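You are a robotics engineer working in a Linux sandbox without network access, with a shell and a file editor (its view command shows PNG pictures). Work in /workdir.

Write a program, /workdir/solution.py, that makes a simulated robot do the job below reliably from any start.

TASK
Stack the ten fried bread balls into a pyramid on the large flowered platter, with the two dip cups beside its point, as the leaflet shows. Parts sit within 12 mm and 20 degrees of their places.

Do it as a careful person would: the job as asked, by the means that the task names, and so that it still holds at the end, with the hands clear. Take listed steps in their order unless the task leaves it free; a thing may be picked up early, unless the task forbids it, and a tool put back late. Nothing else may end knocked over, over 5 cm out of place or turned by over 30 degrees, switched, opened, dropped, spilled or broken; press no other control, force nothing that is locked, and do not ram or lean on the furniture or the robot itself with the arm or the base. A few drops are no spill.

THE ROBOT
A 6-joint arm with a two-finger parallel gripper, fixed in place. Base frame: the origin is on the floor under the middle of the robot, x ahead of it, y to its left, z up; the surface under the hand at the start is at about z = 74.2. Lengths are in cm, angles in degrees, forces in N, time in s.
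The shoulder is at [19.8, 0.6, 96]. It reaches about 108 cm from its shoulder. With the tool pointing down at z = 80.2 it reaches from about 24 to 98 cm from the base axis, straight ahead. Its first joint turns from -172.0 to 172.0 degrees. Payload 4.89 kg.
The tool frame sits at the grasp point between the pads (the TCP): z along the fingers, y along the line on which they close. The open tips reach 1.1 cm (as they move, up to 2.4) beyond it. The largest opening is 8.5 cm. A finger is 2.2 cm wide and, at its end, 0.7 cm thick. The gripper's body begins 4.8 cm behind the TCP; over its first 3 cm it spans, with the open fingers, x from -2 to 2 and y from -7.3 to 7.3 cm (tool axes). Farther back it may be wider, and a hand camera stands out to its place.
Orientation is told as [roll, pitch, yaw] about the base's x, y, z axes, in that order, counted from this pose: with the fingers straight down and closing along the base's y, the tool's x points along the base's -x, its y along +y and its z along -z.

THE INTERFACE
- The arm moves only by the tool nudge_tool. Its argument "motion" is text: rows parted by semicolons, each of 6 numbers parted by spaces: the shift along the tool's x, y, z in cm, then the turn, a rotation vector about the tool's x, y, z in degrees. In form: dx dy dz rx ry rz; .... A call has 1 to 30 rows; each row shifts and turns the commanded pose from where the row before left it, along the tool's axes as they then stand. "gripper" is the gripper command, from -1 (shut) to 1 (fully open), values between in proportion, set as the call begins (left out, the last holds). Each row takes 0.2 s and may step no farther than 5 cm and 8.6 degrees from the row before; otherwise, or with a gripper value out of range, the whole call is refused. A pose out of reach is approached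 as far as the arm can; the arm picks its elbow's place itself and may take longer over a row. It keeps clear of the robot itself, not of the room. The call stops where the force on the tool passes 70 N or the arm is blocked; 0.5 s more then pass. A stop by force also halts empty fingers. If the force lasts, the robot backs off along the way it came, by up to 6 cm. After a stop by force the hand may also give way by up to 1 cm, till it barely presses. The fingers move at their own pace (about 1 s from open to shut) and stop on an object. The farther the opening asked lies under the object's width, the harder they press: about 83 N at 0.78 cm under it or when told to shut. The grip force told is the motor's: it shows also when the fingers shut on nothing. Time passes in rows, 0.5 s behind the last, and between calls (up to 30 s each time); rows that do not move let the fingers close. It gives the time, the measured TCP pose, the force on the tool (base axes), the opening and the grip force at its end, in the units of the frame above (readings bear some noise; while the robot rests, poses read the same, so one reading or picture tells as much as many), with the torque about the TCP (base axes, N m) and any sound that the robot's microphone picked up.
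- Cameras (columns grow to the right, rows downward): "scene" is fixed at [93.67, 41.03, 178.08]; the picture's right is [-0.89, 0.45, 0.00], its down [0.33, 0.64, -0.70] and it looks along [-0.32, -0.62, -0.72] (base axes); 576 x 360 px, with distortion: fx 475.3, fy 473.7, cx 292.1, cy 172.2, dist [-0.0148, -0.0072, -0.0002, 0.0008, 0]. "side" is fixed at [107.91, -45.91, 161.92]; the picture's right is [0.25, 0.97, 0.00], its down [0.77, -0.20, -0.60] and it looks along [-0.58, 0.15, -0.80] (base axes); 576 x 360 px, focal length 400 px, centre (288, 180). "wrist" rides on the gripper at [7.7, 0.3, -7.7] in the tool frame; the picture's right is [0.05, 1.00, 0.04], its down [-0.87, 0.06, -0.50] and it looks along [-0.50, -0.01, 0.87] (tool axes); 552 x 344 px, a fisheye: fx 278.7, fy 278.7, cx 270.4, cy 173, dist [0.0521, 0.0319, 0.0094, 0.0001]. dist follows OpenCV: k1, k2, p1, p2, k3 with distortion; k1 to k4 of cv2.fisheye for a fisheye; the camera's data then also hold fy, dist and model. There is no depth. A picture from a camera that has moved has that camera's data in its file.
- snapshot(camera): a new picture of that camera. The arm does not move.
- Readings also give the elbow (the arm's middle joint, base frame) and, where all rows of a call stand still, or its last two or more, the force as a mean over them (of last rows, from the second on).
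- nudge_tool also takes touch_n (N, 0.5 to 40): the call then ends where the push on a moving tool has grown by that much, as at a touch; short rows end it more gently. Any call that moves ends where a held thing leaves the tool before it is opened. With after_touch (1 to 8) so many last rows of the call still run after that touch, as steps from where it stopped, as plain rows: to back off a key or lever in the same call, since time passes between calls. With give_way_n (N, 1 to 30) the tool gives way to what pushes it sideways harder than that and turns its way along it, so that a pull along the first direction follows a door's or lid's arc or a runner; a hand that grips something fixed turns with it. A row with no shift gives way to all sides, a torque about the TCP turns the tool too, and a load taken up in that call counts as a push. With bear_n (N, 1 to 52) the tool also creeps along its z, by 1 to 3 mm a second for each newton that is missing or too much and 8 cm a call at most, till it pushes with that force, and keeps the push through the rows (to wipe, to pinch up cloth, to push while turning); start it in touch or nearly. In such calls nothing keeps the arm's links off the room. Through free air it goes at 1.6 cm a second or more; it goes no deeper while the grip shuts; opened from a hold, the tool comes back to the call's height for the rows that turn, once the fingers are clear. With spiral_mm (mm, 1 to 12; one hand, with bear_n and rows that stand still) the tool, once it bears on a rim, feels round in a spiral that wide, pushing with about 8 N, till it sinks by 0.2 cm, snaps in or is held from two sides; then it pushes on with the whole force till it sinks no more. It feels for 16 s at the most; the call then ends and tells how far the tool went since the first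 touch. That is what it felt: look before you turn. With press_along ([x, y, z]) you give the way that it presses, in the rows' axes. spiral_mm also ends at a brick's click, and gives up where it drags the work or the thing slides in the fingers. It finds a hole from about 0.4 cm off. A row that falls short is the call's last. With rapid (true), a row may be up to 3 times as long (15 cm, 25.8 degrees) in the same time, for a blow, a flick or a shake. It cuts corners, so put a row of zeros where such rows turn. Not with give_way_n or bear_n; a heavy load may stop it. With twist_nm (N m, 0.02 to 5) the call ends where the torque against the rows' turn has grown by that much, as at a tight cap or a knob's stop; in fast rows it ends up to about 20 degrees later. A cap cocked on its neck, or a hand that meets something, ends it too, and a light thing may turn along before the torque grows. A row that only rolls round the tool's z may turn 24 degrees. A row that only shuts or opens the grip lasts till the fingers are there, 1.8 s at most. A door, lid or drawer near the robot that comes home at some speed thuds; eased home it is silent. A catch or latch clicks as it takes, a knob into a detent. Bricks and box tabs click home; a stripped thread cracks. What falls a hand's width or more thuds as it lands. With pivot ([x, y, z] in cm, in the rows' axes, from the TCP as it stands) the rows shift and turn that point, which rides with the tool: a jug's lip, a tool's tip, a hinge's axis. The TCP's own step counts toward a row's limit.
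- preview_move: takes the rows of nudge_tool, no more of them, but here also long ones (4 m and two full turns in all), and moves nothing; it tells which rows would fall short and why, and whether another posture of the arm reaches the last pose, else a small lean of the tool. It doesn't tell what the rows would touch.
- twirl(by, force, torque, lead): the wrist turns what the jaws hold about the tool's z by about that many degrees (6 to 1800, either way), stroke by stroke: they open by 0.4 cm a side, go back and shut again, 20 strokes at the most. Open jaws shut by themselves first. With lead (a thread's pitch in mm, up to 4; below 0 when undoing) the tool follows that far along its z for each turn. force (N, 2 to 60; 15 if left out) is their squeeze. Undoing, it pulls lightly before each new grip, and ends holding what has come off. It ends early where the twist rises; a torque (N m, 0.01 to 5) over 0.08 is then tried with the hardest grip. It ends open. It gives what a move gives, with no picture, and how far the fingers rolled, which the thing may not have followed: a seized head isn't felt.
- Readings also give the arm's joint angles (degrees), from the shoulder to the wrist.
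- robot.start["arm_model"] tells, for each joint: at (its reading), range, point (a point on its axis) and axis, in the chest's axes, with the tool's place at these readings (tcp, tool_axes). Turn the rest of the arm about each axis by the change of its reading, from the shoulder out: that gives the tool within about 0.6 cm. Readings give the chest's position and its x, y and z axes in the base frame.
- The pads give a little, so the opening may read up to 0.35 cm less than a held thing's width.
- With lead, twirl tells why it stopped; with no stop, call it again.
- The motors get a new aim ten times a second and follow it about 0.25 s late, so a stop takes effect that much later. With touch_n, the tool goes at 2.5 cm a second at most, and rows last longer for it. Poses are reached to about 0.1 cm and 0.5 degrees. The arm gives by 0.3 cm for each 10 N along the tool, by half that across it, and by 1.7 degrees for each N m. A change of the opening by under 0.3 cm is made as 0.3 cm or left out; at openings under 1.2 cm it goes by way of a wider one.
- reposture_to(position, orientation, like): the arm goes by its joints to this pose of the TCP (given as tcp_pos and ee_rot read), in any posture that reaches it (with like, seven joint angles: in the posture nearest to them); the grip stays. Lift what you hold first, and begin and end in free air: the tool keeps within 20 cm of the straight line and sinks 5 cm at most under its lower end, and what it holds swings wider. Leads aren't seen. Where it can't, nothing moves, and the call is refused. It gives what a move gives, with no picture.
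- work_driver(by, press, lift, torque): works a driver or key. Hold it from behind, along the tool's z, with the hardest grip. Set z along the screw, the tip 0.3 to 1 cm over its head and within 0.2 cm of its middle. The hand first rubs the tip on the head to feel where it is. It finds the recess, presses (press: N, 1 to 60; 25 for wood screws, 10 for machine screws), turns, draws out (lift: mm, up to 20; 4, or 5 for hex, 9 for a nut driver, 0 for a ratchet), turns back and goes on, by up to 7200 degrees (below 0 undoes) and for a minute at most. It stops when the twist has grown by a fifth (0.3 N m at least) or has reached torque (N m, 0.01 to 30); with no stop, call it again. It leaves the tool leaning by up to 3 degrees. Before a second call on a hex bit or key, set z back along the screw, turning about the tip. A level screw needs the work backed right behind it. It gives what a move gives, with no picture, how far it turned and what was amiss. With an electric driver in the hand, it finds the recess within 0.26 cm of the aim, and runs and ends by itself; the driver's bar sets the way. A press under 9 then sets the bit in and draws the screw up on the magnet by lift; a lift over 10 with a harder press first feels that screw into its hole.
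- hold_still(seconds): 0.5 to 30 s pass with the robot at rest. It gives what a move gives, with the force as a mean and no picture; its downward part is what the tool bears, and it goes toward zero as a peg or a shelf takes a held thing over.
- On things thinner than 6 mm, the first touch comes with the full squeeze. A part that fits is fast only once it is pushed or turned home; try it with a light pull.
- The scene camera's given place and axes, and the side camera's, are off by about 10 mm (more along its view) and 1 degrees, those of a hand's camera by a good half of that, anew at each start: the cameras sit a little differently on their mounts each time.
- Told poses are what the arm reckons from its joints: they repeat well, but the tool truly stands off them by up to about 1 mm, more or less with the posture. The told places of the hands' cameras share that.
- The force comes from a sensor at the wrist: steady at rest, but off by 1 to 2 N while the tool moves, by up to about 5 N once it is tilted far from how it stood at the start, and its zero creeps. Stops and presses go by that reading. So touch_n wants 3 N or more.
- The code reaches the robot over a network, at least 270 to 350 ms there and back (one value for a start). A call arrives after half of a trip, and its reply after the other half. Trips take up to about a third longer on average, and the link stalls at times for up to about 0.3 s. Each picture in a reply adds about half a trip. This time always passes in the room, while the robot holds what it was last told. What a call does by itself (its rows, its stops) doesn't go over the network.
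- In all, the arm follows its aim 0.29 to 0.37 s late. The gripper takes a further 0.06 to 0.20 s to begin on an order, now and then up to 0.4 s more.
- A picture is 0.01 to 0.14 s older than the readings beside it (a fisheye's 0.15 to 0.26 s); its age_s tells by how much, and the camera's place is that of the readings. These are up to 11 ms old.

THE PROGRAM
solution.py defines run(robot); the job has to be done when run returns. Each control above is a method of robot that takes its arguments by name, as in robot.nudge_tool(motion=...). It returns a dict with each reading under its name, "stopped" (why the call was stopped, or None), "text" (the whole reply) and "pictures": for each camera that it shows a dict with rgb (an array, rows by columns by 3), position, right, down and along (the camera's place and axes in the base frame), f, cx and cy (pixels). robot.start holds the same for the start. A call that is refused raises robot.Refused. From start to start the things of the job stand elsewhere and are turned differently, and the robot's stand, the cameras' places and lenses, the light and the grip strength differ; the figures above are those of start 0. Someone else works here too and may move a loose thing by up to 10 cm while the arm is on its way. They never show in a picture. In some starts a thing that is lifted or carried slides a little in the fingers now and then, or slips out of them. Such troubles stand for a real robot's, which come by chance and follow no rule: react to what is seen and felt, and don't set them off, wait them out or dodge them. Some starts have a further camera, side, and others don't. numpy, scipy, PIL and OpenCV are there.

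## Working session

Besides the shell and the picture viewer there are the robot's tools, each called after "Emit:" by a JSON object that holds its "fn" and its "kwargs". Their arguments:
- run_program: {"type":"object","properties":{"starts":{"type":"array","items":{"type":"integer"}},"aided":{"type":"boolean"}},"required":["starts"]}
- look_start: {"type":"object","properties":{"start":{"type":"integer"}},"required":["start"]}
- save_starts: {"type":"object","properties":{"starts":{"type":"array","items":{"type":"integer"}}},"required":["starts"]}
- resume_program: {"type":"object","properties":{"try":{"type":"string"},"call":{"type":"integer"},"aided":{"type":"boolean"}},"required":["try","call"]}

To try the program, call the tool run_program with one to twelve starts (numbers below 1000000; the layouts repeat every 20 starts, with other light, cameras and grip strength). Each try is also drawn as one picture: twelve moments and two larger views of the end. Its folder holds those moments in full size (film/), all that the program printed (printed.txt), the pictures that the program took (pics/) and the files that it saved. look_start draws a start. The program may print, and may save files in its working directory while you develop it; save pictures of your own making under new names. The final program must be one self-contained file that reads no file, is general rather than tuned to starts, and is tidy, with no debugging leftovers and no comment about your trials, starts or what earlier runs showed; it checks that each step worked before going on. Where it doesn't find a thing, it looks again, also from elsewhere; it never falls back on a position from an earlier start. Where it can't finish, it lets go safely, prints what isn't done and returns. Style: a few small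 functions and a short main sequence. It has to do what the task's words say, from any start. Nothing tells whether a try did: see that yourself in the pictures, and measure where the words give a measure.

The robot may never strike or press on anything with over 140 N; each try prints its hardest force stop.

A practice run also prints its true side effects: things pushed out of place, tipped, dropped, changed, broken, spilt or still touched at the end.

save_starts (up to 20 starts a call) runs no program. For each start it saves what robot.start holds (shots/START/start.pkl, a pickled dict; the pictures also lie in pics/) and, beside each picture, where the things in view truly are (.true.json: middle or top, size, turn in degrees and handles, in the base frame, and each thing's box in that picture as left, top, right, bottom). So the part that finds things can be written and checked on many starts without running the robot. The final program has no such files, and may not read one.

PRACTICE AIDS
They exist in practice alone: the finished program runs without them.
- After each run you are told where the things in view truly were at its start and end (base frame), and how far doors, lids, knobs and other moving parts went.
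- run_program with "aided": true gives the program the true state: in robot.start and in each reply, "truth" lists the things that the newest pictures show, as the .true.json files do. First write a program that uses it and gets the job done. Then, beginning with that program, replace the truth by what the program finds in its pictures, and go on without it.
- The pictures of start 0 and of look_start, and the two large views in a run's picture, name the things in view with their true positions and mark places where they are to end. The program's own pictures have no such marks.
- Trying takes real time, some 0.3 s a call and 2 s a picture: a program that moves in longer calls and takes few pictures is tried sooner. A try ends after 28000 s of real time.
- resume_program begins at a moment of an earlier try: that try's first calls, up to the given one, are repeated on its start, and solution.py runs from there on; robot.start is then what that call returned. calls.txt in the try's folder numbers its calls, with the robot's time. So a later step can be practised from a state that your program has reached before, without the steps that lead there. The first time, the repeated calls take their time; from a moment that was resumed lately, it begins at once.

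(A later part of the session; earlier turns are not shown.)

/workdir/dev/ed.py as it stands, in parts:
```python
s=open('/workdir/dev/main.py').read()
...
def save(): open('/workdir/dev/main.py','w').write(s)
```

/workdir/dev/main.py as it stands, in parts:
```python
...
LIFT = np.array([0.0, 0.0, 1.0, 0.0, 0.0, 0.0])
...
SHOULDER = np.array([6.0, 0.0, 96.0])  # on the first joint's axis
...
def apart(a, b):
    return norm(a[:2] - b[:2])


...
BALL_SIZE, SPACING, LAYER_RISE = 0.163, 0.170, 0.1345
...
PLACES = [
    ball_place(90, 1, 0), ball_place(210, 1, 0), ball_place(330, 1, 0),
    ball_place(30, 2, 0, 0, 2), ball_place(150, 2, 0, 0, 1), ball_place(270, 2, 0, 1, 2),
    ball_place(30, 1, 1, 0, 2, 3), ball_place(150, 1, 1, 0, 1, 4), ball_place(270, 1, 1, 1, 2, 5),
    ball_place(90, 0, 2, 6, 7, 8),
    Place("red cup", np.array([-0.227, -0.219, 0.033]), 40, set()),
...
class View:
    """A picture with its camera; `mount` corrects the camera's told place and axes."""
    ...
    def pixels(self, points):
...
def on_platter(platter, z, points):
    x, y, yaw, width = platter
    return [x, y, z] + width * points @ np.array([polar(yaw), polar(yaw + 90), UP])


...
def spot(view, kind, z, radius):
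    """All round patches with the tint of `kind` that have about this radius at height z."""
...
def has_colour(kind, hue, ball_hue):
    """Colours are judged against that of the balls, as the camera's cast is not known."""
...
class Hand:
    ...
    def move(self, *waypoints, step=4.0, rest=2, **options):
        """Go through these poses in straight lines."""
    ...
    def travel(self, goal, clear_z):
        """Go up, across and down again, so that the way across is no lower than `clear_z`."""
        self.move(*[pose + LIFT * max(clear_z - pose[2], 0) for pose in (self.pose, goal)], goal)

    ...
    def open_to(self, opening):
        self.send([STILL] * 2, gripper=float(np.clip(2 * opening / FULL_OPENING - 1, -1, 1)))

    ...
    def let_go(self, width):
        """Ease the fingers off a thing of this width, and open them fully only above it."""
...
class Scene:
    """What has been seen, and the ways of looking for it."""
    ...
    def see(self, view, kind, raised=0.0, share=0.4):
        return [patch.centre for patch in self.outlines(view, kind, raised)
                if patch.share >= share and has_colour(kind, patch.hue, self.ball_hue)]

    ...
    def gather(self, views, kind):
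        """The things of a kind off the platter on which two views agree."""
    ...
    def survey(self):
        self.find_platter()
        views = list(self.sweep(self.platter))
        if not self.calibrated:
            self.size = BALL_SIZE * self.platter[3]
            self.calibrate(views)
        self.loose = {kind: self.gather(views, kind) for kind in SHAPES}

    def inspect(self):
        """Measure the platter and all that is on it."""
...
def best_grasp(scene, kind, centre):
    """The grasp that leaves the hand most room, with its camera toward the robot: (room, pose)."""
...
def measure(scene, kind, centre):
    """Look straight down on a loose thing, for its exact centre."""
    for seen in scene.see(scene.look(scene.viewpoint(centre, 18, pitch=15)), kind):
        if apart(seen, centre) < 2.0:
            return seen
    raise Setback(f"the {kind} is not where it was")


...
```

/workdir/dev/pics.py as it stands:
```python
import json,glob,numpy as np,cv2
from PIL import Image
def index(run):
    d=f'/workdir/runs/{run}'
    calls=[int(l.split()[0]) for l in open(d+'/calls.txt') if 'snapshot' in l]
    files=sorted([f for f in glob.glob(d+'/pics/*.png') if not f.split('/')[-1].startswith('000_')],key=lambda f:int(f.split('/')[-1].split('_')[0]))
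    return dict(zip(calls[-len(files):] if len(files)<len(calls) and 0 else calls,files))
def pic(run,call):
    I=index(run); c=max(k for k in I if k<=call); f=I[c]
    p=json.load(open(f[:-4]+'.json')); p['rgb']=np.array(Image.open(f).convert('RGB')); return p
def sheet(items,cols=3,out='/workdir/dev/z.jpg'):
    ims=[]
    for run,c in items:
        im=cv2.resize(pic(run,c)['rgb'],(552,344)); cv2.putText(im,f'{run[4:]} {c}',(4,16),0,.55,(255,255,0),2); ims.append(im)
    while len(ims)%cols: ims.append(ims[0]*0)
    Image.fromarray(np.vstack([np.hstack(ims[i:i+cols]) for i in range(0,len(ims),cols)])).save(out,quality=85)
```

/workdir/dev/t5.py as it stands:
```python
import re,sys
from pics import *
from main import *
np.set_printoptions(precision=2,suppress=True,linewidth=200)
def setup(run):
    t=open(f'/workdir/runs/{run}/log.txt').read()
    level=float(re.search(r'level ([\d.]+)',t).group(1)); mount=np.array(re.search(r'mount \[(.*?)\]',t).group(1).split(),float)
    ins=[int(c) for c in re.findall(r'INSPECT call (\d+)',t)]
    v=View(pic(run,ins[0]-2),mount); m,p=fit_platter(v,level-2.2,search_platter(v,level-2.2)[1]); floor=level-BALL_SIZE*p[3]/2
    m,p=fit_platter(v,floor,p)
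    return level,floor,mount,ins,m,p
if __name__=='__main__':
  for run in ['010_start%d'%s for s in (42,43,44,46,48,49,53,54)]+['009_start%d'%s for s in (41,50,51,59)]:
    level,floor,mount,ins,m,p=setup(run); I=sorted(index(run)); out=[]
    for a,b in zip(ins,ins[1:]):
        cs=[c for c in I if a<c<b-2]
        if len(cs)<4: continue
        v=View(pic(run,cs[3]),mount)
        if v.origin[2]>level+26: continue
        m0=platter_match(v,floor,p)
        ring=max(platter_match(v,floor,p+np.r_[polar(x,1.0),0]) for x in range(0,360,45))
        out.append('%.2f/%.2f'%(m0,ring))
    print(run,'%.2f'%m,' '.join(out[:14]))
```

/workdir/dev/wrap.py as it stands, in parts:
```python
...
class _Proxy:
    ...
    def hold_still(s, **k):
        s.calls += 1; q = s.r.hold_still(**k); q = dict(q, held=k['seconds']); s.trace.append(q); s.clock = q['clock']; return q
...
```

```bash
cd /workdir && cp dev/main.py solution.py; cat runs/032_start{63,75}/log.txt | cut -c1-330
```

```text
D 4.75
ask 0.27 one 1 | -0.06 -0.10!:4 -0.26:2.6 | -0.03 0.17!:1 -0.20:2.0 | -0.06 0.20!:1 -0.23:2.6 | -0.00 0.27!:1 -0.20:2.0 | -0.03 0.04:0 -0.20:2.4 | -0.10 -0.10!:4 -0.29:2.4 t 1.8
ask 0.34 one 1 | -0.00 -0.06!:0 -0.23:0.8 | -0.00 -0.20:0 -0.23:11.4 | -0.00 -0.16!:4 -0.23:1.8 | -0.03 0.10!:2 -0.29:2.5 | -0.00 -0.20!:4 -0.26:1.9 | -0.03 -0.23!:3 -0.26:1.7 t 2.0
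ask 0.22 one 1 | -0.06 -0.26:3 -0.26:2.9 | -0.03 -0.23:2 -0.23:2.4 | -0.03 -0.23:2 -0.23:2.1 | -0.03 -0.23:2 -0.23:1.7 | -0.00 -0.23:2 -0.23:1.8 | -0.00 -0.20:2 -0.20:2.0 t 1.8
ask 0.22 one 0 | -0.06 -0.23:3 -0.23:2.7 | -0.03 -0.23:2 -0.20:2.3 | -0.00 -0.20:3 -0.20:2.5 | -0.03 -0.23:2 -0.23:2.6 | -0.00 -0.20:2 -0.20:2.5 | -0.06 -0.23:3 -0.23:2.8 t 1.6
ask 0.38 one 1 | -0.03 -0.20!:5 -0.36:2.6 | -0.03 -0.23!:5 -0.29:2.3 | -0.03 -0.46:4 -0.46:4.0 | -0.03 0.33!:2 -0.36:2.6 | -0.03 -0.26!:4 -0.29:2.3 | -0.06 -0.20!:7 -0.36:2.3 t 2.1
ask 0.38 one 0 | -0.03 -0.16!:2 -0.36:4.4 | -0.03 -0.06!:1 -0.29:3.1 | -0.06 0.46!:1 -0.39:3.7 | -0.06 -0.23!:1 -0.39:0.1 | -0.06 -0.23!:5 -0.39:3.0 | -0.10 -0.20!:0 -0.43:3.3 t 2.3
air 0.08>0.00,0.00 0.10>0.00,0.00 0.12>0.00,0.00 0.14>0.00,0.00 0.16>0.00,0.00 0.18>0.00,0.00 0.20>0.26,0.26 0.22>0.26,0.26 0.24>0.26,0.26 0.28>0.26,0.26 0.32>0.33,0.33 0.36>0.33,0.33 0.38>0.40,0.40 0.40>0.40,0.40 0.42>0.40,0.40 0.46>0.47,0.47 0.50>0.47,0.47
D 4.69
ask 0.27 one 1 | -0.05 -0.37:2 -0.37:2.3 | -0.05 -0.30!:1 -0.30:1.3 | -0.08 -0.24!:1 -0.24:0.6 | -0.05 -0.41:2 -0.41:1.9 | -0.14 -0.44:2 -0.44:2.0 | -0.05 -0.24!:0 -0.24:0.5 t 1.9
ask 0.34 one 1 | -0.05 -0.44:3 -0.44:2.7 | -0.05 -0.33!:3 -0.37:1.2 | -0.05 -0.50:2 -0.50:2.5 | -0.08 -0.53:3 -0.53:2.6 | -0.05 -0.41:2 -0.41:1.8 | -0.05 -0.41:2 -0.41:1.6 t 1.9
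ask 0.22 one 1 | -0.08 -0.33:1 -0.33:1.6 | -0.01 -0.30:1 -0.30:1.4 | -0.08 -0.33:2 -0.33:1.3 | -0.05 -0.30:1 -0.30:1.4 | -0.08 -0.33:1 -0.33:1.5 | -0.05 -0.30:1 -0.30:1.5 t 1.8
ask 0.22 one 0 | -0.08 -0.33:2 -0.33:2.4 | -0.01 -0.24:1 -0.24:2.0 | -0.05 -0.30:2 -0.30:2.5 | -0.08 -0.33:2 -0.33:2.4 | -0.01 -0.21:2 -0.24:2.4 | -0.05 -0.30:2 -0.30:1.9 t 1.9
ask 0.38 one 1 | -0.08 -0.57:4 -0.57:3.5 | -0.08 -0.30!:7 -0.41:1.9 | -0.08 -0.37!:2 -0.37:1.2 | -0.05 -0.57:4 -0.57:3.4 | -0.05 -0.37!:1 -0.37:1.0 | -0.08 -0.50:2 -0.50:1.5 t 1.9
ask 0.38 one 0 | -0.08 -0.41!:1 -0.41:1.2 | -0.05 -0.33!:3 -0.37:1.0 | -0.08 -0.50:2 -0.50:2.1 | -0.14 -0.50!:1 -0.44:1.7 | -0.08 -0.57:2 -0.53:2.5 | -0.08 -0.30!:6 -0.37:1.0 t 1.8
air 0.08>0.00,0.00 0.10>0.00,0.00 0.12>0.00,0.00 0.14>0.00,0.00 0.16>0.00,0.00 0.18>0.00,0.00 0.20>0.33,0.33 0.22>0.33,0.33 0.24>0.33,0.33 0.28>0.33,0.33 0.32>0.33,0.33 0.36>0.33,0.33 0.38>0.40,0.40 0.40>0.40,0.40 0.42>0.40,0.40 0.46>0.40,0.40 0.50>0.53,0.53
```

```bash
cd /workdir
cat > dev/x6.py <<'Q'

def run(robot):
    import contextlib
    with open('log.txt','w') as f, contextlib.redirect_stdout(f): _x(robot)
def _x(robot):
    h=Hand(robot); s=Scene(h); s.survey(); s.inspect(); D=s.size; print('D %.2f'%D, robot.start['grip_width'])
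    balls=sorted(s.loose['ball'],key=lambda b:apart(b,SHOULDER))
    for b,ask in zip(balls,(.195,.21,.225,.24,.195,.21,.225,.24)):
        try: b=measure(s,'ball',b)
        except Setback: continue
        p=best_grasp(s,'ball',b)[1]; h.open_to(D+1.3); h.travel(p,p[2]+6); out='%.3f'%ask
        for start in (.3,.37,.44,.51,.3):
            h.open_to(D+1.1); h.open_to(D+start); out+=' |'
            for i in range(4):
                h.open_to(h.opening-ask); r=h.reading; bad=r['stopped']
                if h.opening<D or bad:
                    f=np.mean([robot.hold_still(seconds=.5)['grip_force'],r['grip_force']]); out+=' %.0f%s:%.1f'%(100*(D-h.opening),'!' if bad else '',f)
                    if f>2.4 or bad: break
        print(out); h.let_go(D)
    h.move(h.pose+25*LIFT)
Q
cat dev/main.py dev/x6.py > solution.py
```

```text
(no output)
```

Emit:
{"fn": "run_program", "kwargs": {"starts": [63,75,42,46,60], "aided": true}}

```text
start 63: the program ran to its end; ended at 571 s after 356 calls; force stops 0; side effects: none; picture: runs/033_start63/film.png
truly, at the start (base frame, cm): fried bread ball middle [12.2, -57.4, 75.8], turned -59.0 degrees; fried bread ball middle [74.0, -22.2, 75.8], turned 161.0 degrees; fried bread ball middle [24.1, -59.2, 75.8], turned -10.0 degrees; fried bread ball middle [83.2, -20.4, 75.8], turned 162.0 degrees; fried bread ball middle [27.6, -51.5, 75.8], turned 134.0 degrees; fried bread ball middle [83.6, -12.8, 75.8], turned -14.0 degrees; fried bread ball middle [21.6, -45.8, 75.8], turned 159.0 degrees; fried bread ball middle [76.1, -13.5, 75.8], turned -108.0 degrees; fried bread ball middle [14.1, -47.8, 75.8], turned -166.0 degrees; fried bread ball middle [69.9, -17.2, 75.8], turned 9.0 degrees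; tomato sauce cup middle [35.5, -21.9, 74.7], turned 148.0 degrees; mint chutney cup middle [58.1, -8.3, 74.7], turned 107.0 degrees; steel draining plate middle [77.4, -17.8, 73.7], turned 29.0 degrees; large flowered platter middle [50.0, -35.9, 74.1], turned -114.0 degrees
truly, at the end (base frame, cm): fried bread ball middle [12.3, -57.4, 75.8], turned -60.0 degrees; fried bread ball middle [74.1, -22.1, 75.8], turned 162.0 degrees; fried bread ball middle [24.1, -59.2, 75.8], turned -10.0 degrees; fried bread ball middle [83.2, -20.4, 75.8], turned 162.0 degrees; fried bread ball middle [27.6, -51.5, 75.8], turned 135.0 degrees; fried bread ball middle [83.6, -12.8, 75.8], turned -14.0 degrees; fried bread ball middle [21.6, -45.7, 75.8], turned 160.0 degrees; fried bread ball middle [76.2, -13.4, 75.8], turned -107.0 degrees; fried bread ball middle [14.1, -47.8, 75.8], turned -163.0 degrees; fried bread ball middle [69.9, -17.2, 75.8], turned 9.0 degrees; tomato sauce cup middle [35.5, -21.9, 74.7], turned 148.0 degrees; mint chutney cup middle [58.1, -8.3, 74.7], turned 107.0 degrees; steel draining plate middle [77.5, -17.8, 73.7], turned 29.0 degrees; large flowered platter middle [50.0, -35.9, 74.1], turned -114.0 degrees

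start 75: the program ran to its end; ended at 671 s after 405 calls; force stops 0; side effects: none; picture: runs/033_start75/film.png
truly, at the start (base frame, cm): fried bread ball middle [38.1, -46.7, 77.0], turned -8.0 degrees; fried bread ball middle [89.4, -2.2, 77.0], turned 23.0 degrees; fried bread ball middle [44.8, -41.2, 77.0], turned -42.0 degrees; fried bread ball middle [93.7, 3.3, 77.0], turned 133.0 degrees; fried bread ball middle [43.9, -35.2, 77.0], turned -71.0 degrees; fried bread ball middle [88.7, 11.3, 77.0], turned 117.0 degrees; fried bread ball middle [34.4, -33.8, 77.0], turned -120.0 degrees; fried bread ball middle [81.3, 6.5, 77.0], turned 32.0 degrees; fried bread ball middle [32.7, -40.7, 77.0], turned 133.0 degrees; fried bread ball middle [82.4, 0.2, 77.0], turned -3.0 degrees; tomato sauce cup middle [63.4, 13.7, 76.0], turned 161.0 degrees; mint chutney cup middle [39.4, -17.3, 76.0], turned 120.0 degrees; steel draining plate middle [38.4, -40.6, 75.0], turned 64.0 degrees; large flowered platter middle [62.5, -19.3, 75.4], turned -142.0 degrees
truly, at the end (base frame, cm): fried bread ball middle [38.1, -46.6, 77.0], turned -10.0 degrees; fried bread ball middle [89.5, -2.2, 77.0], turned 23.0 degrees; fried bread ball middle [44.9, -41.2, 77.0], turned -43.0 degrees; fried bread ball middle [93.7, 3.4, 77.0], turned 133.0 degrees; fried bread ball middle [44.0, -35.2, 77.0], turned -73.0 degrees; fried bread ball middle [88.7, 11.4, 77.0], turned 117.0 degrees; fried bread ball middle [34.5, -33.8, 77.0], turned -120.0 degrees; fried bread ball middle [81.3, 6.5, 77.0], turned 32.0 degrees; fried bread ball middle [32.8, -40.6, 77.0], turned 131.0 degrees; fried bread ball middle [82.3, 0.2, 77.0], turned -4.0 degrees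; tomato sauce cup middle [63.4, 13.7, 76.0], turned 161.0 degrees; mint chutney cup middle [39.4, -17.3, 76.0], turned 120.0 degrees; steel draining plate middle [87.1, 3.1, 75.0], turned 57.0 degrees; rice dumpling middle [101.9, 38.2, 76.4], turned 157.0 degrees; rice dumpling middle [107.5, 35.4, 76.4], turned -79.0 degrees

start 42: the program ran to its end; ended at 547 s after 328 calls; force stops 0; side effects: none; picture: runs/033_start42/film.png
truly, at the start (base frame, cm): fried bread ball middle [15.0, -61.5, 77.1], turned 31.0 degrees; fried bread ball middle [70.4, -31.6, 77.1], turned 20.0 degrees; fried bread ball middle [27.0, -62.6, 77.1], turned -23.0 degrees; fried bread ball middle [77.6, -29.4, 77.1], turned -161.0 degrees; fried bread ball middle [30.0, -56.1, 77.1], turned -36.0 degrees; fried bread ball middle [75.4, -22.7, 77.1], turned 15.0 degrees; fried bread ball middle [23.0, -52.0, 77.1], turned 141.0 degrees; fried bread ball middle [69.1, -17.8, 77.1], turned 176.0 degrees; fried bread ball middle [17.6, -54.5, 77.1], turned -150.0 degrees; fried bread ball middle [65.8, -26.6, 77.1], turned 101.0 degrees; tomato sauce cup middle [56.4, -15.9, 76.1], turned 178.0 degrees; mint chutney cup middle [20.3, -35.0, 76.1], turned 37.0 degrees; steel draining plate middle [21.7, -57.6, 75.2], turned 31.0 degrees; large flowered platter middle [45.6, -42.0, 75.5], turned -150.0 degrees
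truly, at the end (base frame, cm): fried bread ball middle [15.0, -61.5, 77.1], turned 31.0 degrees; fried bread ball middle [70.4, -31.7, 77.1], turned 19.0 degrees; fried bread ball middle [27.0, -62.6, 77.1], turned -22.0 degrees; fried bread ball middle [77.6, -29.4, 77.1], turned -161.0 degrees; fried bread ball middle [30.0, -56.1, 77.1], turned -36.0 degrees; fried bread ball middle [75.4, -22.7, 77.1], turned 15.0 degrees; fried bread ball middle [23.0, -52.0, 77.1], turned 141.0 degrees; fried bread ball middle [69.0, -17.9, 77.1], turned 175.0 degrees; fried bread ball middle [17.6, -54.6, 77.1], turned -152.0 degrees; fried bread ball middle [65.8, -26.6, 77.1], turned 102.0 degrees; tomato sauce cup middle [56.4, -15.9, 76.1], turned 178.0 degrees; mint chutney cup middle [20.3, -35.0, 76.1], turned 37.0 degrees; steel draining plate middle [71.6, -25.5, 75.2], turned 41.0 degrees; platter leaflet middle [70.0, -61.4, 88.8], turned -151.0 degrees; large flowered platter middle [45.6, -42.0, 75.5], turned -150.0 degrees

start 46: the program ran to its end; ended at 623 s after 389 calls; force stops 0; side effects: fried ball broken; picture: runs/033_start46/film.png
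truly, at the start (base frame, cm): fried bread ball middle [33.8, -58.0, 77.0], turned 98.0 degrees; fried bread ball middle [91.0, -14.2, 77.0], turned -56.0 degrees; fried bread ball middle [43.0, -56.7, 77.0], turned 47.0 degrees; fried bread ball middle [97.0, -11.0, 77.0], turned 26.0 degrees; fried bread ball middle [47.7, -50.5, 77.0], turned -111.0 degrees; fried bread ball middle [93.2, -2.5, 77.0], turned 159.0 degrees; fried bread ball middle [40.3, -44.2, 77.0], turned 81.0 degrees; fried bread ball middle [87.2, -3.6, 77.0], turned 43.0 degrees; fried bread ball middle [34.1, -47.3, 77.0], turned 33.0 degrees; fried bread ball middle [82.4, -8.6, 77.0], turned 150.0 degrees; tomato sauce cup middle [70.1, -4.0, 75.9], turned -11.0 degrees; mint chutney cup middle [48.4, -23.2, 75.9], turned 172.0 degrees; large flowered platter middle [67.4, -32.7, 75.3], turned -140.0 degrees
truly, at the end (base frame, cm): fried bread ball middle [33.7, -58.1, 77.0], turned 96.0 degrees; fried bread ball middle [91.1, -14.1, 77.0], turned -55.0 degrees; fried bread ball middle [43.0, -56.7, 77.0], turned 47.0 degrees; fried bread ball middle [97.0, -11.0, 77.0], turned 26.0 degrees; fried bread ball middle [47.7, -50.6, 77.0], turned -114.0 degrees; fried bread ball middle [93.2, -2.5, 77.0], turned 159.0 degrees; fried bread ball middle [40.3, -44.2, 77.0], turned 81.0 degrees; fried bread ball middle [87.2, -3.6, 77.0], turned 44.0 degrees; fried bread ball middle [34.1, -47.3, 77.0], turned 33.0 degrees; fried bread ball middle [82.5, -8.7, 77.0], turned 146.0 degrees; tomato sauce cup middle [70.1, -4.0, 75.9], turned -11.0 degrees; mint chutney cup middle [48.4, -23.2, 75.9], turned 172.0 degrees; steel draining plate middle [89.8, -8.3, 75.0], turned 41.0 degrees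; large flowered platter middle [67.4, -32.7, 75.3], turned -140.0 degrees

start 60: the program ran to its end; ended at 593 s after 354 calls; force stops 0; side effects: none; picture: runs/033_start60/film.png
truly, at the start (base frame, cm): fried bread ball middle [21.6, -69.4, 76.7], turned -47.0 degrees; fried bread ball middle [79.8, -28.5, 76.7], turned -14.0 degrees; fried bread ball middle [31.1, -70.2, 76.7], turned -89.0 degrees; fried bread ball middle [84.8, -22.7, 76.7], turned -7.0 degrees; fried bread ball middle [35.8, -61.9, 76.7], turned 168.0 degrees; fried bread ball middle [79.0, -14.2, 76.7], turned -71.0 degrees; fried bread ball middle [29.8, -57.8, 76.7], turned -63.0 degrees; fried bread ball middle [70.1, -18.8, 76.7], turned 21.0 degrees; fried bread ball middle [24.2, -62.3, 76.7], turned -80.0 degrees; fried bread ball middle [71.5, -27.0, 76.7], turned 34.0 degrees; tomato sauce cup middle [58.6, -16.9, 75.6], turned 107.0 degrees; mint chutney cup middle [24.1, -44.0, 75.6], turned 115.0 degrees; large flowered platter middle [50.2, -43.3, 75.1], turned 163.0 degrees
truly, at the end (base frame, cm): fried bread ball middle [21.6, -69.3, 76.7], turned -49.0 degrees; fried bread ball middle [79.8, -28.5, 76.7], turned -14.0 degrees; fried bread ball middle [31.2, -70.2, 76.7], turned -89.0 degrees; fried bread ball middle [84.8, -22.7, 76.7], turned -7.0 degrees; fried bread ball middle [36.0, -61.8, 76.7], turned 168.0 degrees; fried bread ball middle [79.1, -14.1, 76.7], turned -71.0 degrees; fried bread ball middle [29.8, -57.8, 76.7], turned -63.0 degrees; fried bread ball middle [70.2, -18.8, 76.7], turned 21.0 degrees; fried bread ball middle [24.3, -62.3, 76.7], turned -80.0 degrees; fried bread ball middle [71.5, -26.9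, 76.7], turned 34.0 degrees; tomato sauce cup middle [58.6, -16.9, 75.6], turned 107.0 degrees; mint chutney cup middle [24.1, -44.0, 75.6], turned 115.0 degrees; steel draining plate middle [29.4, -64.9, 74.9], turned 24.0 degrees
```

```bash
cd /workdir && cp dev/main.py solution.py; cat runs/033_start{63,75,42,46,60}/log.txt | cut -c1-230
```

```text
D 4.75 8.51
0.195 | | 10:1.7 -10!:1.8 | | |
0.210 | 3!:0.9 | 16:1.5 29:2.7 | 6:1.3 26:2.5 | 3:0.8 -20!:1.4 | -13!:0.9
0.225 | 20:2.1 36:3.6 | 10:1.5 26:2.8 | 6:0.9 23:2.8 | | 16:1.7 29:2.9
0.240 | 20:2.1 29:4.2 | 16:1.4 29:3.5 | 6:1.2 23:3.0 | 3:0.9 16!:1.5 | 3!:4.3
0.195 | | | | |
0.210 | | 16:1.4 29:3.0 | 6:1.2 26:2.6 | |
0.225 | 20:1.9 29:3.6 | -0!:2.2 | 6:1.5 23:3.0 | 3:1.3 23:2.3 36:3.7 | 20:1.8 29:3.7
0.240 | -76!:1.1 | 10:1.6 26:2.8 | 10:1.6 26:2.8 | 3:1.3 23:2.8 | 16:1.8 29:3.1
D 4.69 8.51
0.195 | | | | |
0.210 | 24:1.1 44:2.5 | 17:0.9 41:1.9 60:4.0 | | 1:0.1 30:1.1 53:2.5 | 5:0.0 30:1.0 53:2.8
0.225 | 24:0.8 44:2.3 -12!:2.4 | 17:1.1 44:1.4 66:3.2 | 17:0.1 44:1.4 66:2.9 | 8:0.1 37:0.9 57:2.3 | 1:0.1 30:0.7 60:2.2 80:4.0
0.240 | 30:2.4 50:4.0 | 17:1.1 37:3.1 | 8:1.1 33:2.3 50:4.0 | 1:0.6 24:1.7 44:3.3 | 21:1.6 44:3.0
0.195 | | | | |
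0.210 | 21:1.4 41:2.6 | 17:0.9 41:2.7 | 8:0.9 33:2.1 53:3.9 | 5:0.3 24:2.0 -3!:1.4 |
0.225 | 24:1.6 44:3.0 | 14:0.7 37:2.4 | 8:0.5 33:1.7 53:3.9 | 1:0.6 30:1.8 57:4.2 | 24:1.4 44:2.8
0.240 | 21:1.6 33!:1.0 | 14:0.5 41:1.9 66:4.3 | 8:0.4 33:1.6 53:2.7 | 5:0.4 33:1.4 60:4.0 | 21:0.9 44:2.3 66:4.0
D 4.44 8.51
0.195 | 20:3.8 | 12:3.1 | | |
0.210 | 20:3.5 | 15:2.4 31:5.8 | 9:1.4 28:5.0 | 9:1.0 28:4.5 | 20:3.5
0.225 | 15:3.5 | 9:2.4 | 9:2.1 25:5.5 | 4:2.4 25:5.6 | 15:3.5
0.240 | 15:4.0 | 9!:2.0 | 9:2.2 25:5.3 | 4:1.5 25:4.7 | 15:3.9
0.195 | | 15:2.0 20!:3.8 | | 4:0.7 25:3.5 |
0.210 | 15:3.8 | 12:3.5 | 9:2.7 | 20:3.8 | 12:3.4
0.225 | 20:3.8 | 15:3.1 | 4:1.2 25:4.9 | 4:1.1 25:4.2 | 20:3.5
0.240 | 20:3.5 | 12!:2.0 | 12:2.2 28:4.8 | 20:4.1 | 15:3.0
D 4.70 8.51
0.195 | | | | |
0.210 | 15:0.7 37:2.2 30!:6.3 | | | | 4:0.1 30:0.7 48:2.6
0.225 | 22:1.1 45:2.9 | 15:1.1 37:1.8 56:3.0 | 15:0.8 37:2.0 59:3.7 | | 19!:0.8
0.240 | 22:1.0 45:2.3 67:4.3 | 19:0.9 41:2.1 63:4.1 | 15:0.6 37:2.8 | 8:0.8 30:1.9 56:2.8 | 22:1.1 45:2.8
0.195 | | 4!:1.0 | | | 19:1.1 33!:1.9
0.210 | 11!:1.1 | 37:1.9 -22!:0.8 | 15:0.1 41:0.7 59!:0.7 | |
0.225 | 4:0.5 26:1.5 48:3.2 | 19:1.1 41:2.0 45!:4.6 | | | 4:0.0 30:0.6 56:1.1 78:2.9
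0.240 | 22:1.5 45:2.7 | 15:1.0 37:2.5 | 11:0.6 33:1.4 56:3.3 | 8:0.7 30:1.6 56:3.0 | 22:1.7 45:1.9 63:4.2
D 4.31 8.53
0.195 | | | | |
0.210 | 11:2.6 | 11:2.1 11!:3.7 | -1!:0.9 | 3:1.5 3!:3.0 | -29!:0.6
0.225 | 15:2.6 | 11:2.0 -5!:2.0 | 7:1.3 23:3.0 | 3:0.8 19:3.1 | 19:2.2 31:4.3
0.240 | 19:2.1 31:3.6 | 15:1.6 -13!:2.1 | 7:0.6 23:2.8 | 3:0.6 23:2.0 35:10.5 | 15:1.9 23:2.7
0.195 | | 7:2.2 3!:2.3 | | | 3!:1.9
0.210 | 15:1.9 -25!:11.1 | -5!:0.9 | 11:1.4 23:3.5 | 3:0.7 7!:1.5 | 11:2.1 11!:4.3
0.225 | 19:2.6 | 11:1.4 7!:3.8 | 11:1.3 23:3.5 | 3:1.1 7!:4.1 | 19:2.5
0.240 | 15:2.7 | 11:2.2 23:0.8 31:5.2 | 7:2.1 19:3.8 | 15:3.0 | 11:2.9
```

```bash
cd /workdir
python3 - <<'Q'
import re,glob
for d in sorted(glob.glob('/workdir/runs/027_*')+glob.glob('/workdir/runs/010_*')+glob.glob('/workdir/runs/009_*')+glob.glob('/workdir/runs/029_start4[49]')):
    t=open(d+'/log.txt').read(); out=[]
    for r in t.split('INSPECT')[1:]:
        m=re.search(r'grip (.*?)F ([\d.]+)',r)
        if not m or float(m.group(2))>9: continue
        tag='D' if 'DROP' in r else 'L' if 'left the tool' in r else 'S' if 'slid' in r else ''
        out.append(m.group(2)+'!'*m.group(1).count('!')+tag)
    print(d[-11:],' '.join(out))
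Q
```

```text
009_start41 
009_start50 
009_start51 
009_start59 
010_start42 
010_start43 
010_start44 
010_start46 
010_start48 
010_start49 
010_start53 
010_start54 
027_start44 1.2L 1.5 2.0 2.5 1.1L 2.8 1.2S 0.9L 2.3 1.9L 1.4 1.7 1.5 2.3
027_start46 0.8 1.4 1.3 2.5 1.2 1.2 1.4S 1.3 1.3 1.4 2.5 1.4
027_start48 2.3 1.8 2.2 1.5 2.0 1.4L 1.5 1.9 2.0 2.1 1.2 1.8
027_start49 1.5 2.2 2.0 2.1 1.2 2.3 2.0 1.3L 1.3 2.4 1.9 2.7 1.8 2.1
027_start65 1.8 1.6 2.0 1.6 2.1 1.9 2.1 2.3 1.8 1.6
027_start67 2.9 2.6 1.4 1.5 2.0 2.2 1.7 2.4 1.6S 1.2 2.4
027_start71 3.2 2.0 1.3 1.8L 2.2 2.2 1.1 1.2 2.2 2.5 1.8L 2.2 2.0 1.9 1.8 2.7 1.7
027_start76 1.7 1.1 0.8 1.7 1.4 2.2 1.9 1.5 1.5 1.8
029_start44 2.2 2.2D 2.9 2.6 2.3 3.5D 2.9 2.3 3.6 2.4 3.9D 3.1S 3.1 2.2L 3.3 3.7 3.9 2.5 2.7 2.7 3.5 3.0 3.8 3.0 3.0 3.1 2.5S 3.6 2.3S 3.1 4.3 3.4 3.4 3.5 2.4 2.6 2.4 3.0 3.7 3.2 2.8 2.3 3.4 3.5 3.4 2.9 3.4 3.3 3.6 2.7
029_start49 2.3 2.3D 2.8 2.3 2.2 2.6D 3.4 3.1 2.6 3.0D 3.2 3.7 2.2
```

```bash
cd /workdir && python3 - <<'Q'
import re,glob,numpy as np
air=[];rise=[]
for d in sorted(glob.glob('/workdir/runs/027_*')+glob.glob('/workdir/runs/029_*')):
    t=open(d+'/log.txt').read(); R=t.split('INSPECT')[1:]; out=[]; a=[]
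    for r,nx in zip(R,R[1:]):
        n=int(re.search(r'filled (\d+)',r).group(1)); m=re.search(r'down call \d+ (.*) gf',r)
        if not m or 'Looking' in r: continue
        S=re.findall(r'(-?[\d.]+):(-?[\d.]+)(?:\((-?[\d.]+)\))?',m.group(1))
        if 6<=n<=9:
            off=re.search(r'off (.*) platter',nx).group(1).split(); n2=int(re.search(r'filled (\d+)',nx).group(1))
            f0=float(S[0][1])
            out.append(' '.join('%.0f:%.0f/%.0f'%(100*float(h),10*(float(f)-f0),-100*float(e or 0)) for h,f,e in S if float(h)<.3)+' >%d%s'%(max([int(o) for o in off if o!='-']+[0]),'' if n2==n+1 else 'X'))
        elif n<6 or n>9:
            a+=[float(e) for h,f,e in S[:-2] if e]; rise+=list(np.diff([float(f) for h,f,e in S[:-2]]))
    air+=a
    print(d[-11:-8],d[-2:],'sd%.0f'%(100*np.std(a)),' | '.join(out[:6]))
print(len(air),np.percentile(air,[1,5,50,95,99]),np.percentile(rise,[1,5,50,95,99]))
Q
```

```text
027 44 sd3 16:3/-2 5:5/13 >3 | 21:5/-1 9:10/26 >4 | 22:-6/-2 15:-1/10 0:1/29 >2 | 20:-1/-0 12:-2/-2 -0:2/18 >3
027 46 sd3 18:0/-7 11:14/-0 >3 | 18:0/3 7:5/7 -0:16/-0 >2 | 27:0/-2 15:-1/-4 12:-3/19 >2 | 19:-7/-0 7:-5/1 2:22/-0 >3X | 21:-3/-7 9:-2/-0 -0:-3/3 -0:-3/-0 -14:12/45 >1
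027 48 sd3 24:7/-1 12:8/10 -1:17/9 -8:16/51 >3 | 22:1/6 12:5/29 >2 | 29:-11/8 18:-8/-0 7:-11/-4 -2:-3/-0 -8:11/-0 >3X | 19:-5/-6 8:2/2 -1:10/6 -11:13/24 >2 | 17:-5/-0 17:-4/-1 8:5/-3 -8:4/14 >4X | 28:3/-2 28:3/2 18:7/-1 9:12/13 >2
027 49 sd4 28:2/1 29:1/-1 19:3/-0 7:-1/4 -1:5/26 >3 | 24:4/-3 11:6/7 2:9/-0 -0:38/-0 >2X | 27:5/-6 16:3/-5 10:24/-0 >3 | 26:5/-1 14:1/-4 0:6/1 -9:8/17 >2 | 25:-2/-3 25:-1/-3 14:5/17 >2 | 28:6/4 15:3/3 15:2/3 3:1/-1 1:27/-0 >1X
027 65 sd1 19:-3/1 12:0/23 >3 | 29:7/-2 20:4/-1 13:20/-0 >2 | 25:2/1 15:12/27 >2 | 29:5/1 17:0/-0 7:5/14 >3
027 67 sd2 26:1/1 14:-1/6 9:11/28 >3 | 27:-1/9 19:6/23 >4 | 19:1/-1 11:5/6 3:13/43 >4 | 21:-5/-2 10:1/25 >6
027 71 sd2 29:3/4 17:3/-2 7:-2/1 -3:8/-0 -7:24/-0 >3X | 22:4/1 11:2/7 0:12/45 >3 | 24:-2/1 12:0/4 -0:6/-5 -1:29/-0 >3X | 27:3/-1 17:8/-5 4:8/7 2:34/-0 >5 | 20:0/3 8:-1/3 -2:-2/4 -2:-3/-3 -13:5/7 -23:15/-0 >5 | 25:1/1 14:14/-0 >4X
027 76 sd1 24:-6/-1 15:3/16 >4 | 26:8/3 15:7/2 15:7/4 3:5/6 -8:17/71 >2 | 22:0/2 11:8/-0 >2 | 20:6/-2 11:8/5 2:14/38 >14
029 42 sd3 22:-1/-1 16:-1/5 9:10/38 >1 | 28:6/19 >3 | 29:7/70 >1 | 27:0/1 17:2/28 >3
029 44 sd3 17:-1/3 7:-1/13 >2 | 25:2/-0 16:6/18 >2 | 24:1/20 >2 | 20:4/21 >2 | 23:3/3 23:3/-3 11:10/16 >5 | 18:1/1 18:1/-0 6:1/-0 -4:6/16 >3
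029 49 sd3 29:5/5 18:3/-5 8:11/17 >3 | 20:1/-5 8:3/5 8:3/-0 -1:6/7 -10:11/12 -18:21/-0 >2 | 24:-5/-0 13:-5/-2 12:22/-0 >2X | 14:12/30 >2
029 60 sd3 21:7/3 7:7/-5 -1:18/24 >4 | 23:3/13 >2 | 28:8/31 >1 | 20:5/21 >6
029 63 sd2 27:-2/-2 18:8/22 >4 | 25:1/-1 12:1/3 11:3/6 4:11/42 >2 | 26:0/-1 16:7/14 >1 | 22:-0/6 11:-0/1 10:4/21 >2
029 75 sd3 29:7/4 18:8/16 >4 | 29:8/33 >4 | 23:8/13 >3 | 19:1/18 >4
029 77 sd2 23:2/2 14:-2/2 4:3/20 >1 | 22:0/-0 12:2/8 2:7/23 >1 | 29:3/29 >4 | 26:2/-1 15:3/3 9:17/-3 9:32/-0 >1X | 26:3/1 13:1/1 3:0/2 -4:-2/-2 -17:-1/8 -28:0/22 >4
029 78 sd1 20:2/-0 20:2/2 10:5/10 -2:10/7 -10:14/12 -18:16/12 >5 | 25:-2/-2 15:-2/2 3:6/8 -6:9/17 >6 | 20:7/13 >6 | 21:1/1 11:5/-1 -1:2/1 -1:3/1 -14:3/5 -24:7/19 >8
266 [-0.0835 -0.05    0.      0.0375  0.06  ] [-0.7 -0.4  0.   0.4  0.6]
```

```bash
cd /workdir && for d in runs/027_* runs/029_start{42,60,63,75,77}; do echo -n "$(basename $d) "; grep INSPECT $d/log.txt | tail -3 | sed -E 's/.*off (.*) platter.*/\1/' | tr '\n' '|'; echo; done; ls runs/027_start76; cd dev; python3 -c "
from t5 import *
level,floor,mount,ins,m,p=setup('027_start76')
ims=[]
for c in ins[-4:]:
    v=View(pic('027_start76',c-2),mount); im=v.picture['rgb'].copy()
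    im=cv2.resize(im,None,fx=2,fy=2)
    for pl in PLACES[:10]:
        cv2.circle(im,tuple((2*v.pixels(on_platter(p,level,pl.at))).astype(int).tolist()),3,(0,0,255),-1)
    ims.append(im[40:480,320:780])
Image.fromarray(np.hstack(ims)).save('z.jpg')
"
```

```text
027_start44 - - - 3 - 3 1 1 1 0|- - - - - 2 2 1 1 0 0|- - - 3 - 1 0 0 1 0 0 2|
027_start46 - - - - - 1 1 - 1 0|- - - - 2 2 1 - 1 0 0|- - - - - 0 2 1 1 0 0 1|
027_start48 - - - - - 2 1 1 2 2|- - - - - 2 1 1 1 1 1|- - - - - 2 1 - 1 2 1 0|
027_start49 - - - 2 - 2 2 2 2 0|- - - - 1 1 2 2 2 1 0|- - - 2 1 1 2 3 2 0 0 2|
027_start65 - - - 2 - 3 2 - 1 1|- - - - - 3 1 2 1 1 1|- - - - - 4 1 - 2 1 1 0|
027_start67 - - - - - 4 3 6 1 0|- - - - - 2 - - 1 1 1|- - - - - 1 - 2 1 0 1 1|
027_start71 - - 3 3 7 2 4 5 1 4|- - 5 3 - 1 4 6 1 4 1|- - 3 5 - 1 4 4 1 4 1 1|
027_start76 - - - - - 1 1 14 2 1|- - - - - 2 1 3 1 1 0|- - - - - 1 3 4 1 1 0 0|
029_start42 - - - - - 3 - - 0 1|- - - - - 1 - 0 1 1 0|- - - - 2 1 - 2 1 1 0 1|
029_start60 - - - 1 6 2 2 3 3 1|- - - 1 - 3 2 4 3 0 1|- - 1 1 - 2 1 3 3 1 1 1|
029_start63 - - - - - 2 2 - 2 2|- - - - - 2 - 2 0 2 1|- - - - - 3 - 2 1 1 1 0|
029_start75 - - - 4 2 2 2 3 0 1|- - - - - 1 1 2 1 1 0|- - - 2 1 2 1 4 1 0 0 1|
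029_start77 - 4 - - - 5 4 5 2 1|- - - - - 3 5 3 2 1 1|- - - - 2 2 5 4 2 1 1 1|
calls.txt
film
film.png
log.txt
pics
printed.txt
solution.py
```

View /workdir/dev/z.jpg

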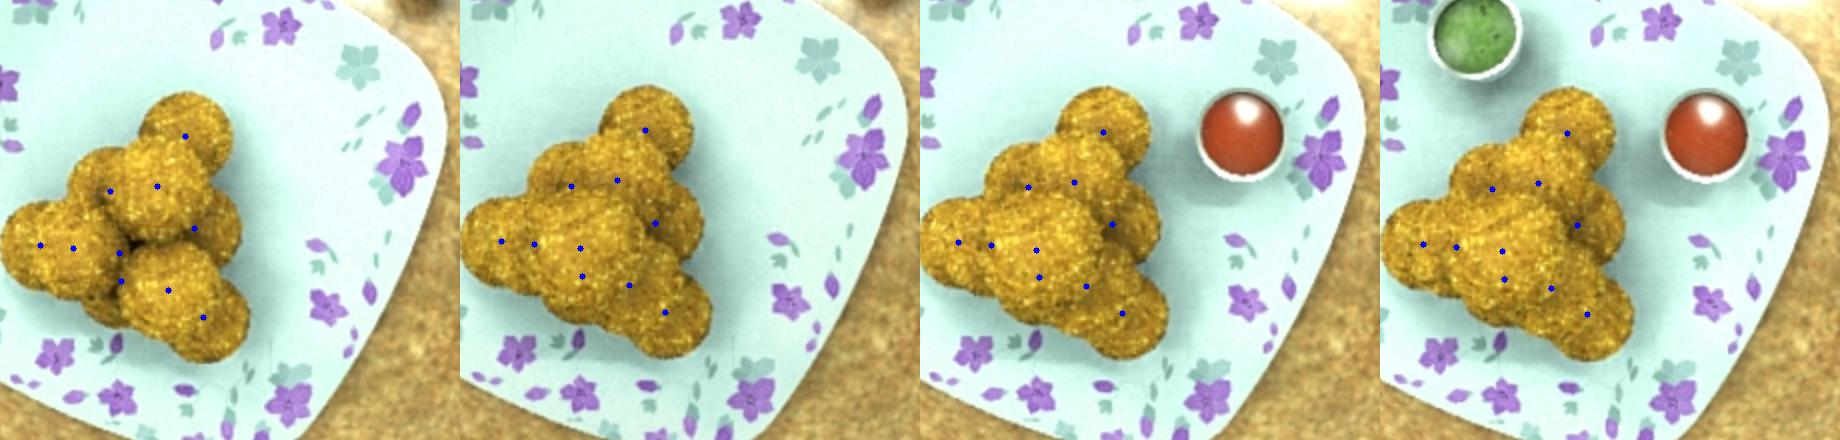

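```bash
cd /workdir/dev && grep SURVEY ../runs/029_start77/log.txt | cut -c1-70; cat > t8.py <<'Q'
from t5 import *
def hue_of(run): return np.array(re.search(r'hue \[(.*?)\]',open(f'/workdir/runs/{run}/log.txt').read()).group(1).split(),float)
run='029_start49'; level,floor,mount,ins,m,p=setup(run); D=BALL_SIZE*p[3]; B=np.array([74.5,-25.2,level])
for wr,wy in ((1,1),(2.5,0),(3,0),(3,.3),(2.5,.5),(4,0)):
    out=[];fp=0
    for c in [c for c in index(run) if 630<c<646 or 653<c<669]:
        v=View(pic(run,c),mount); v.tints['ball']=wr*v.tints['red']+wy*v.tints['yellow']
        S=[s for s in spot(v,'ball',level,.52*D) if has_colour('ball',s.hue,hue_of(run)) and apart(s.centre,p)>16]
        out+=['%.2f'%s.share for s in S if apart(s.centre,B)<2] or ['-']; fp+=sum(apart(s.centre,B)>2 and s.share>.55 for s in S)
    print(wr,wy,*out,'false',fp)
run='029_start77'; level,floor,mount,ins,m,p=setup(run); D=BALL_SIZE*p[3]
C=[c for c in index(run) if 637<c<653]; print(hue_of(run))
for c in C:
    v=View(pic(run,c),mount); print(c,[(s.centre.round(1),round(s.share,2),np.round(s.hue,2)) for s in spot(v,'red cup',level+.1*D,.45*D)])
sheet([(run,c) for c in C[2:8]])
Q
python3 t8.py
```

```text
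SURVEY call 29 {'ball': 10, 'red cup': 0, 'green cup': 1} level 76.55 
SURVEY call 129 {'ball': 9, 'red cup': 0, 'green cup': 1} level 76.55 
SURVEY call 290 {'ball': 6, 'red cup': 0, 'green cup': 1} level 76.55 
SURVEY call 500 {'ball': 2, 'red cup': 0, 'green cup': 1} level 76.55 
SURVEY call 652 {'ball': 0, 'red cup': 0, 'green cup': 1} level 76.55 
SURVEY call 675 {'ball': 0, 'red cup': 1, 'green cup': 1} level 76.55 
1 1 - - - - - - - - - - - - - - - - false 0
2.5 0 0.67 0.55 0.85 - - 0.58 0.65 - 0.63 0.50 0.67 - - 0.60 0.63 0.65 false 0
3 0 0.65 0.55 0.88 - - 0.58 0.65 - 0.70 0.50 0.67 - - 0.60 0.57 0.67 false 0
3 0.3 0.50 0.48 0.83 - - 0.53 0.47 - 0.58 0.47 0.60 - - 0.47 0.50 0.53 false 0
2.5 0.5 0.42 0.40 0.63 - - 0.47 - - 0.57 - 0.55 - - 0.45 0.45 0.40 false 0
4 0 0.63 0.55 0.85 - - 0.62 0.65 - 0.65 0.50 0.67 - - 0.60 0.60 0.65 false 0
[0.31 0.58]
638 []
640 []
642 [(array([ 62.3, -18.2,  77. ]), np.float64(0.47), array([0.31, 0.52], dtype=float32))]
644 [(array([ 65.1, -21.9,  77. ]), np.float64(0.45), array([0.31, 0.59], dtype=float32))]
646 [(array([ 31.9, -29. ,  77. ]), np.float64(0.88), array([ 0.91, -0.06], dtype=float32))]
648 []
650 []
652 [(array([ 59.6, -13.5,  77. ]), np.float64(0.58), array([0.3 , 0.59], dtype=float32))]
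```

View /workdir/dev/z.jpg

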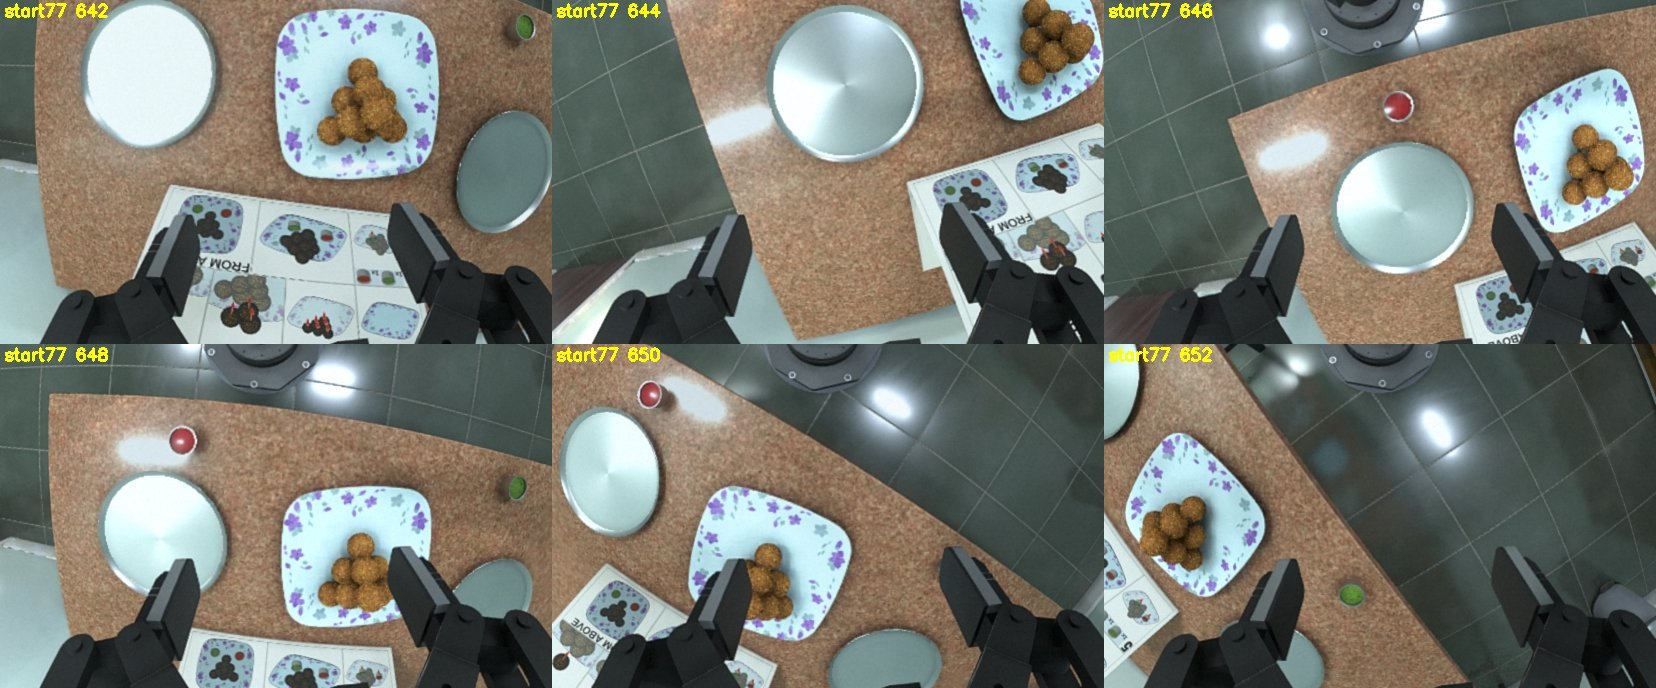

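```bash
cd /workdir/dev && cp main.py main_v3.py && cat ed.py && cat > t9.py <<'Q'
from t5 import *
import main,glob,os,sys
from multiprocessing import Pool
def hue_of(run): return np.array(re.search(r'hue \[(.*?)\]',open(f'/workdir/runs/{run}/log.txt').read()).group(1).split(),float)
_mb=cv2.medianBlur
def job(run):
    level,floor,mount,ins,m,p=setup(run); s=Scene(None); s.level,s.platter,s.size,s.ball_hue=level,p,BALL_SIZE*p[3],hue_of(run)
    C=[c for c in index(run) if c<ins[0]-13][-8:]; V=[View(pic(run,c),mount) for c in C]; out=run
    for k in (1,7,11):
        cv2.medianBlur=lambda t,n:cv2.morphologyEx(_mb(t,n),cv2.MORPH_CLOSE,np.ones((k,k)))
        out+=' |'
        for kind in ('red cup','green cup','ball'):
            S=[c for v in V for c in s.see(v,kind,share=.55)]; out+=' %d/%d'%(len(s.gather(V,kind)),len(S))
    return out
runs={}
for d in sorted(glob.glob('/workdir/runs/0*_start*')):
    if os.path.basename(d)[:3] in('009','010','027','029'): runs[d.split('start')[1]]=os.path.basename(d)
if __name__=='__main__':
    for o in Pool(4).map(job,runs.values()): print(o)
Q
nproc; OMP_NUM_THREADS=1 python3 t9.py
```

```text
s=open('/workdir/dev/main.py').read()
def rep(a,b,n=1):
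    global s
    assert s.count(a)==n,(s.count(a),a)
    s=s.replace(a,b)
def between(a,b,new):
    global s
    i=s.index(a); j=s.index(b,i) if b else len(s)
    s=s[:i]+new+s[j:]
def save(): open('/workdir/dev/main.py','w').write(s)
2
009_start41 | 1/3 1/7 10/56 | 1/3 1/7 10/56 | 1/3 1/7 10/56
009_start50 | 1/4 1/4 10/57 | 1/4 1/4 10/57 | 1/4 1/4 10/57
009_start51 | 1/4 1/6 10/54 | 1/4 1/6 10/54 | 1/4 1/6 10/54
009_start59 | 1/4 1/6 10/51 | 1/4 1/6 10/51 | 1/4 1/6 10/51
029_start42 | 1/7 1/5 10/61 | 1/7 1/5 10/61 | 1/7 1/6 10/61
010_start43 | 1/5 1/7 10/52 | 1/5 1/7 10/52 | 1/5 1/7 10/52
029_start44 | 1/6 1/3 10/60 | 1/7 1/3 10/60 | 1/7 1/3 10/60
027_start46 | 1/7 1/4 10/55 | 1/7 1/4 10/55 | 1/7 1/4 10/55
027_start48 | 1/7 1/3 10/58 | 1/7 1/3 10/59 | 1/7 1/3 10/58
029_start49 | 1/5 1/6 10/50 | 1/5 1/6 10/50 | 1/5 1/6 10/49
010_start53 | 1/5 1/7 10/59 | 1/5 1/7 10/59 | 1/5 1/7 10/59
010_start54 | 1/4 1/6 10/56 | 1/4 1/6 10/56 | 1/4 1/6 10/55
027_start65 | 1/5 1/6 10/53 | 1/5 1/6 10/53 | 1/5 1/6 10/53
027_start67 | 1/8 1/6 10/64 | 1/8 1/6 10/64 | 1/8 1/6 10/64
027_start71 | 1/4 1/6 10/52 | 1/4 1/6 10/52 | 1/4 1/6 10/53
027_start76 | 1/5 1/3 10/58 | 1/7 1/3 10/58 | 1/7 1/3 10/58
029_start60 | 1/7 1/6 10/54 | 1/7 1/6 10/54 | 1/7 1/6 10/54
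029_start63 | 1/4 1/7 10/59 | 1/4 1/7 10/59 | 1/4 1/7 10/58
029_start75 | 1/7 1/4 10/52 | 1/7 1/4 10/52 | 1/7 1/4 10/52
029_start77 | 0/1 1/5 10/48 | 1/3 1/5 10/48 | 1/3 1/5 10/48
029_start78 | 1/7 1/4 10/51 | 1/7 1/4 10/51 | 1/7 1/4 10/51
```

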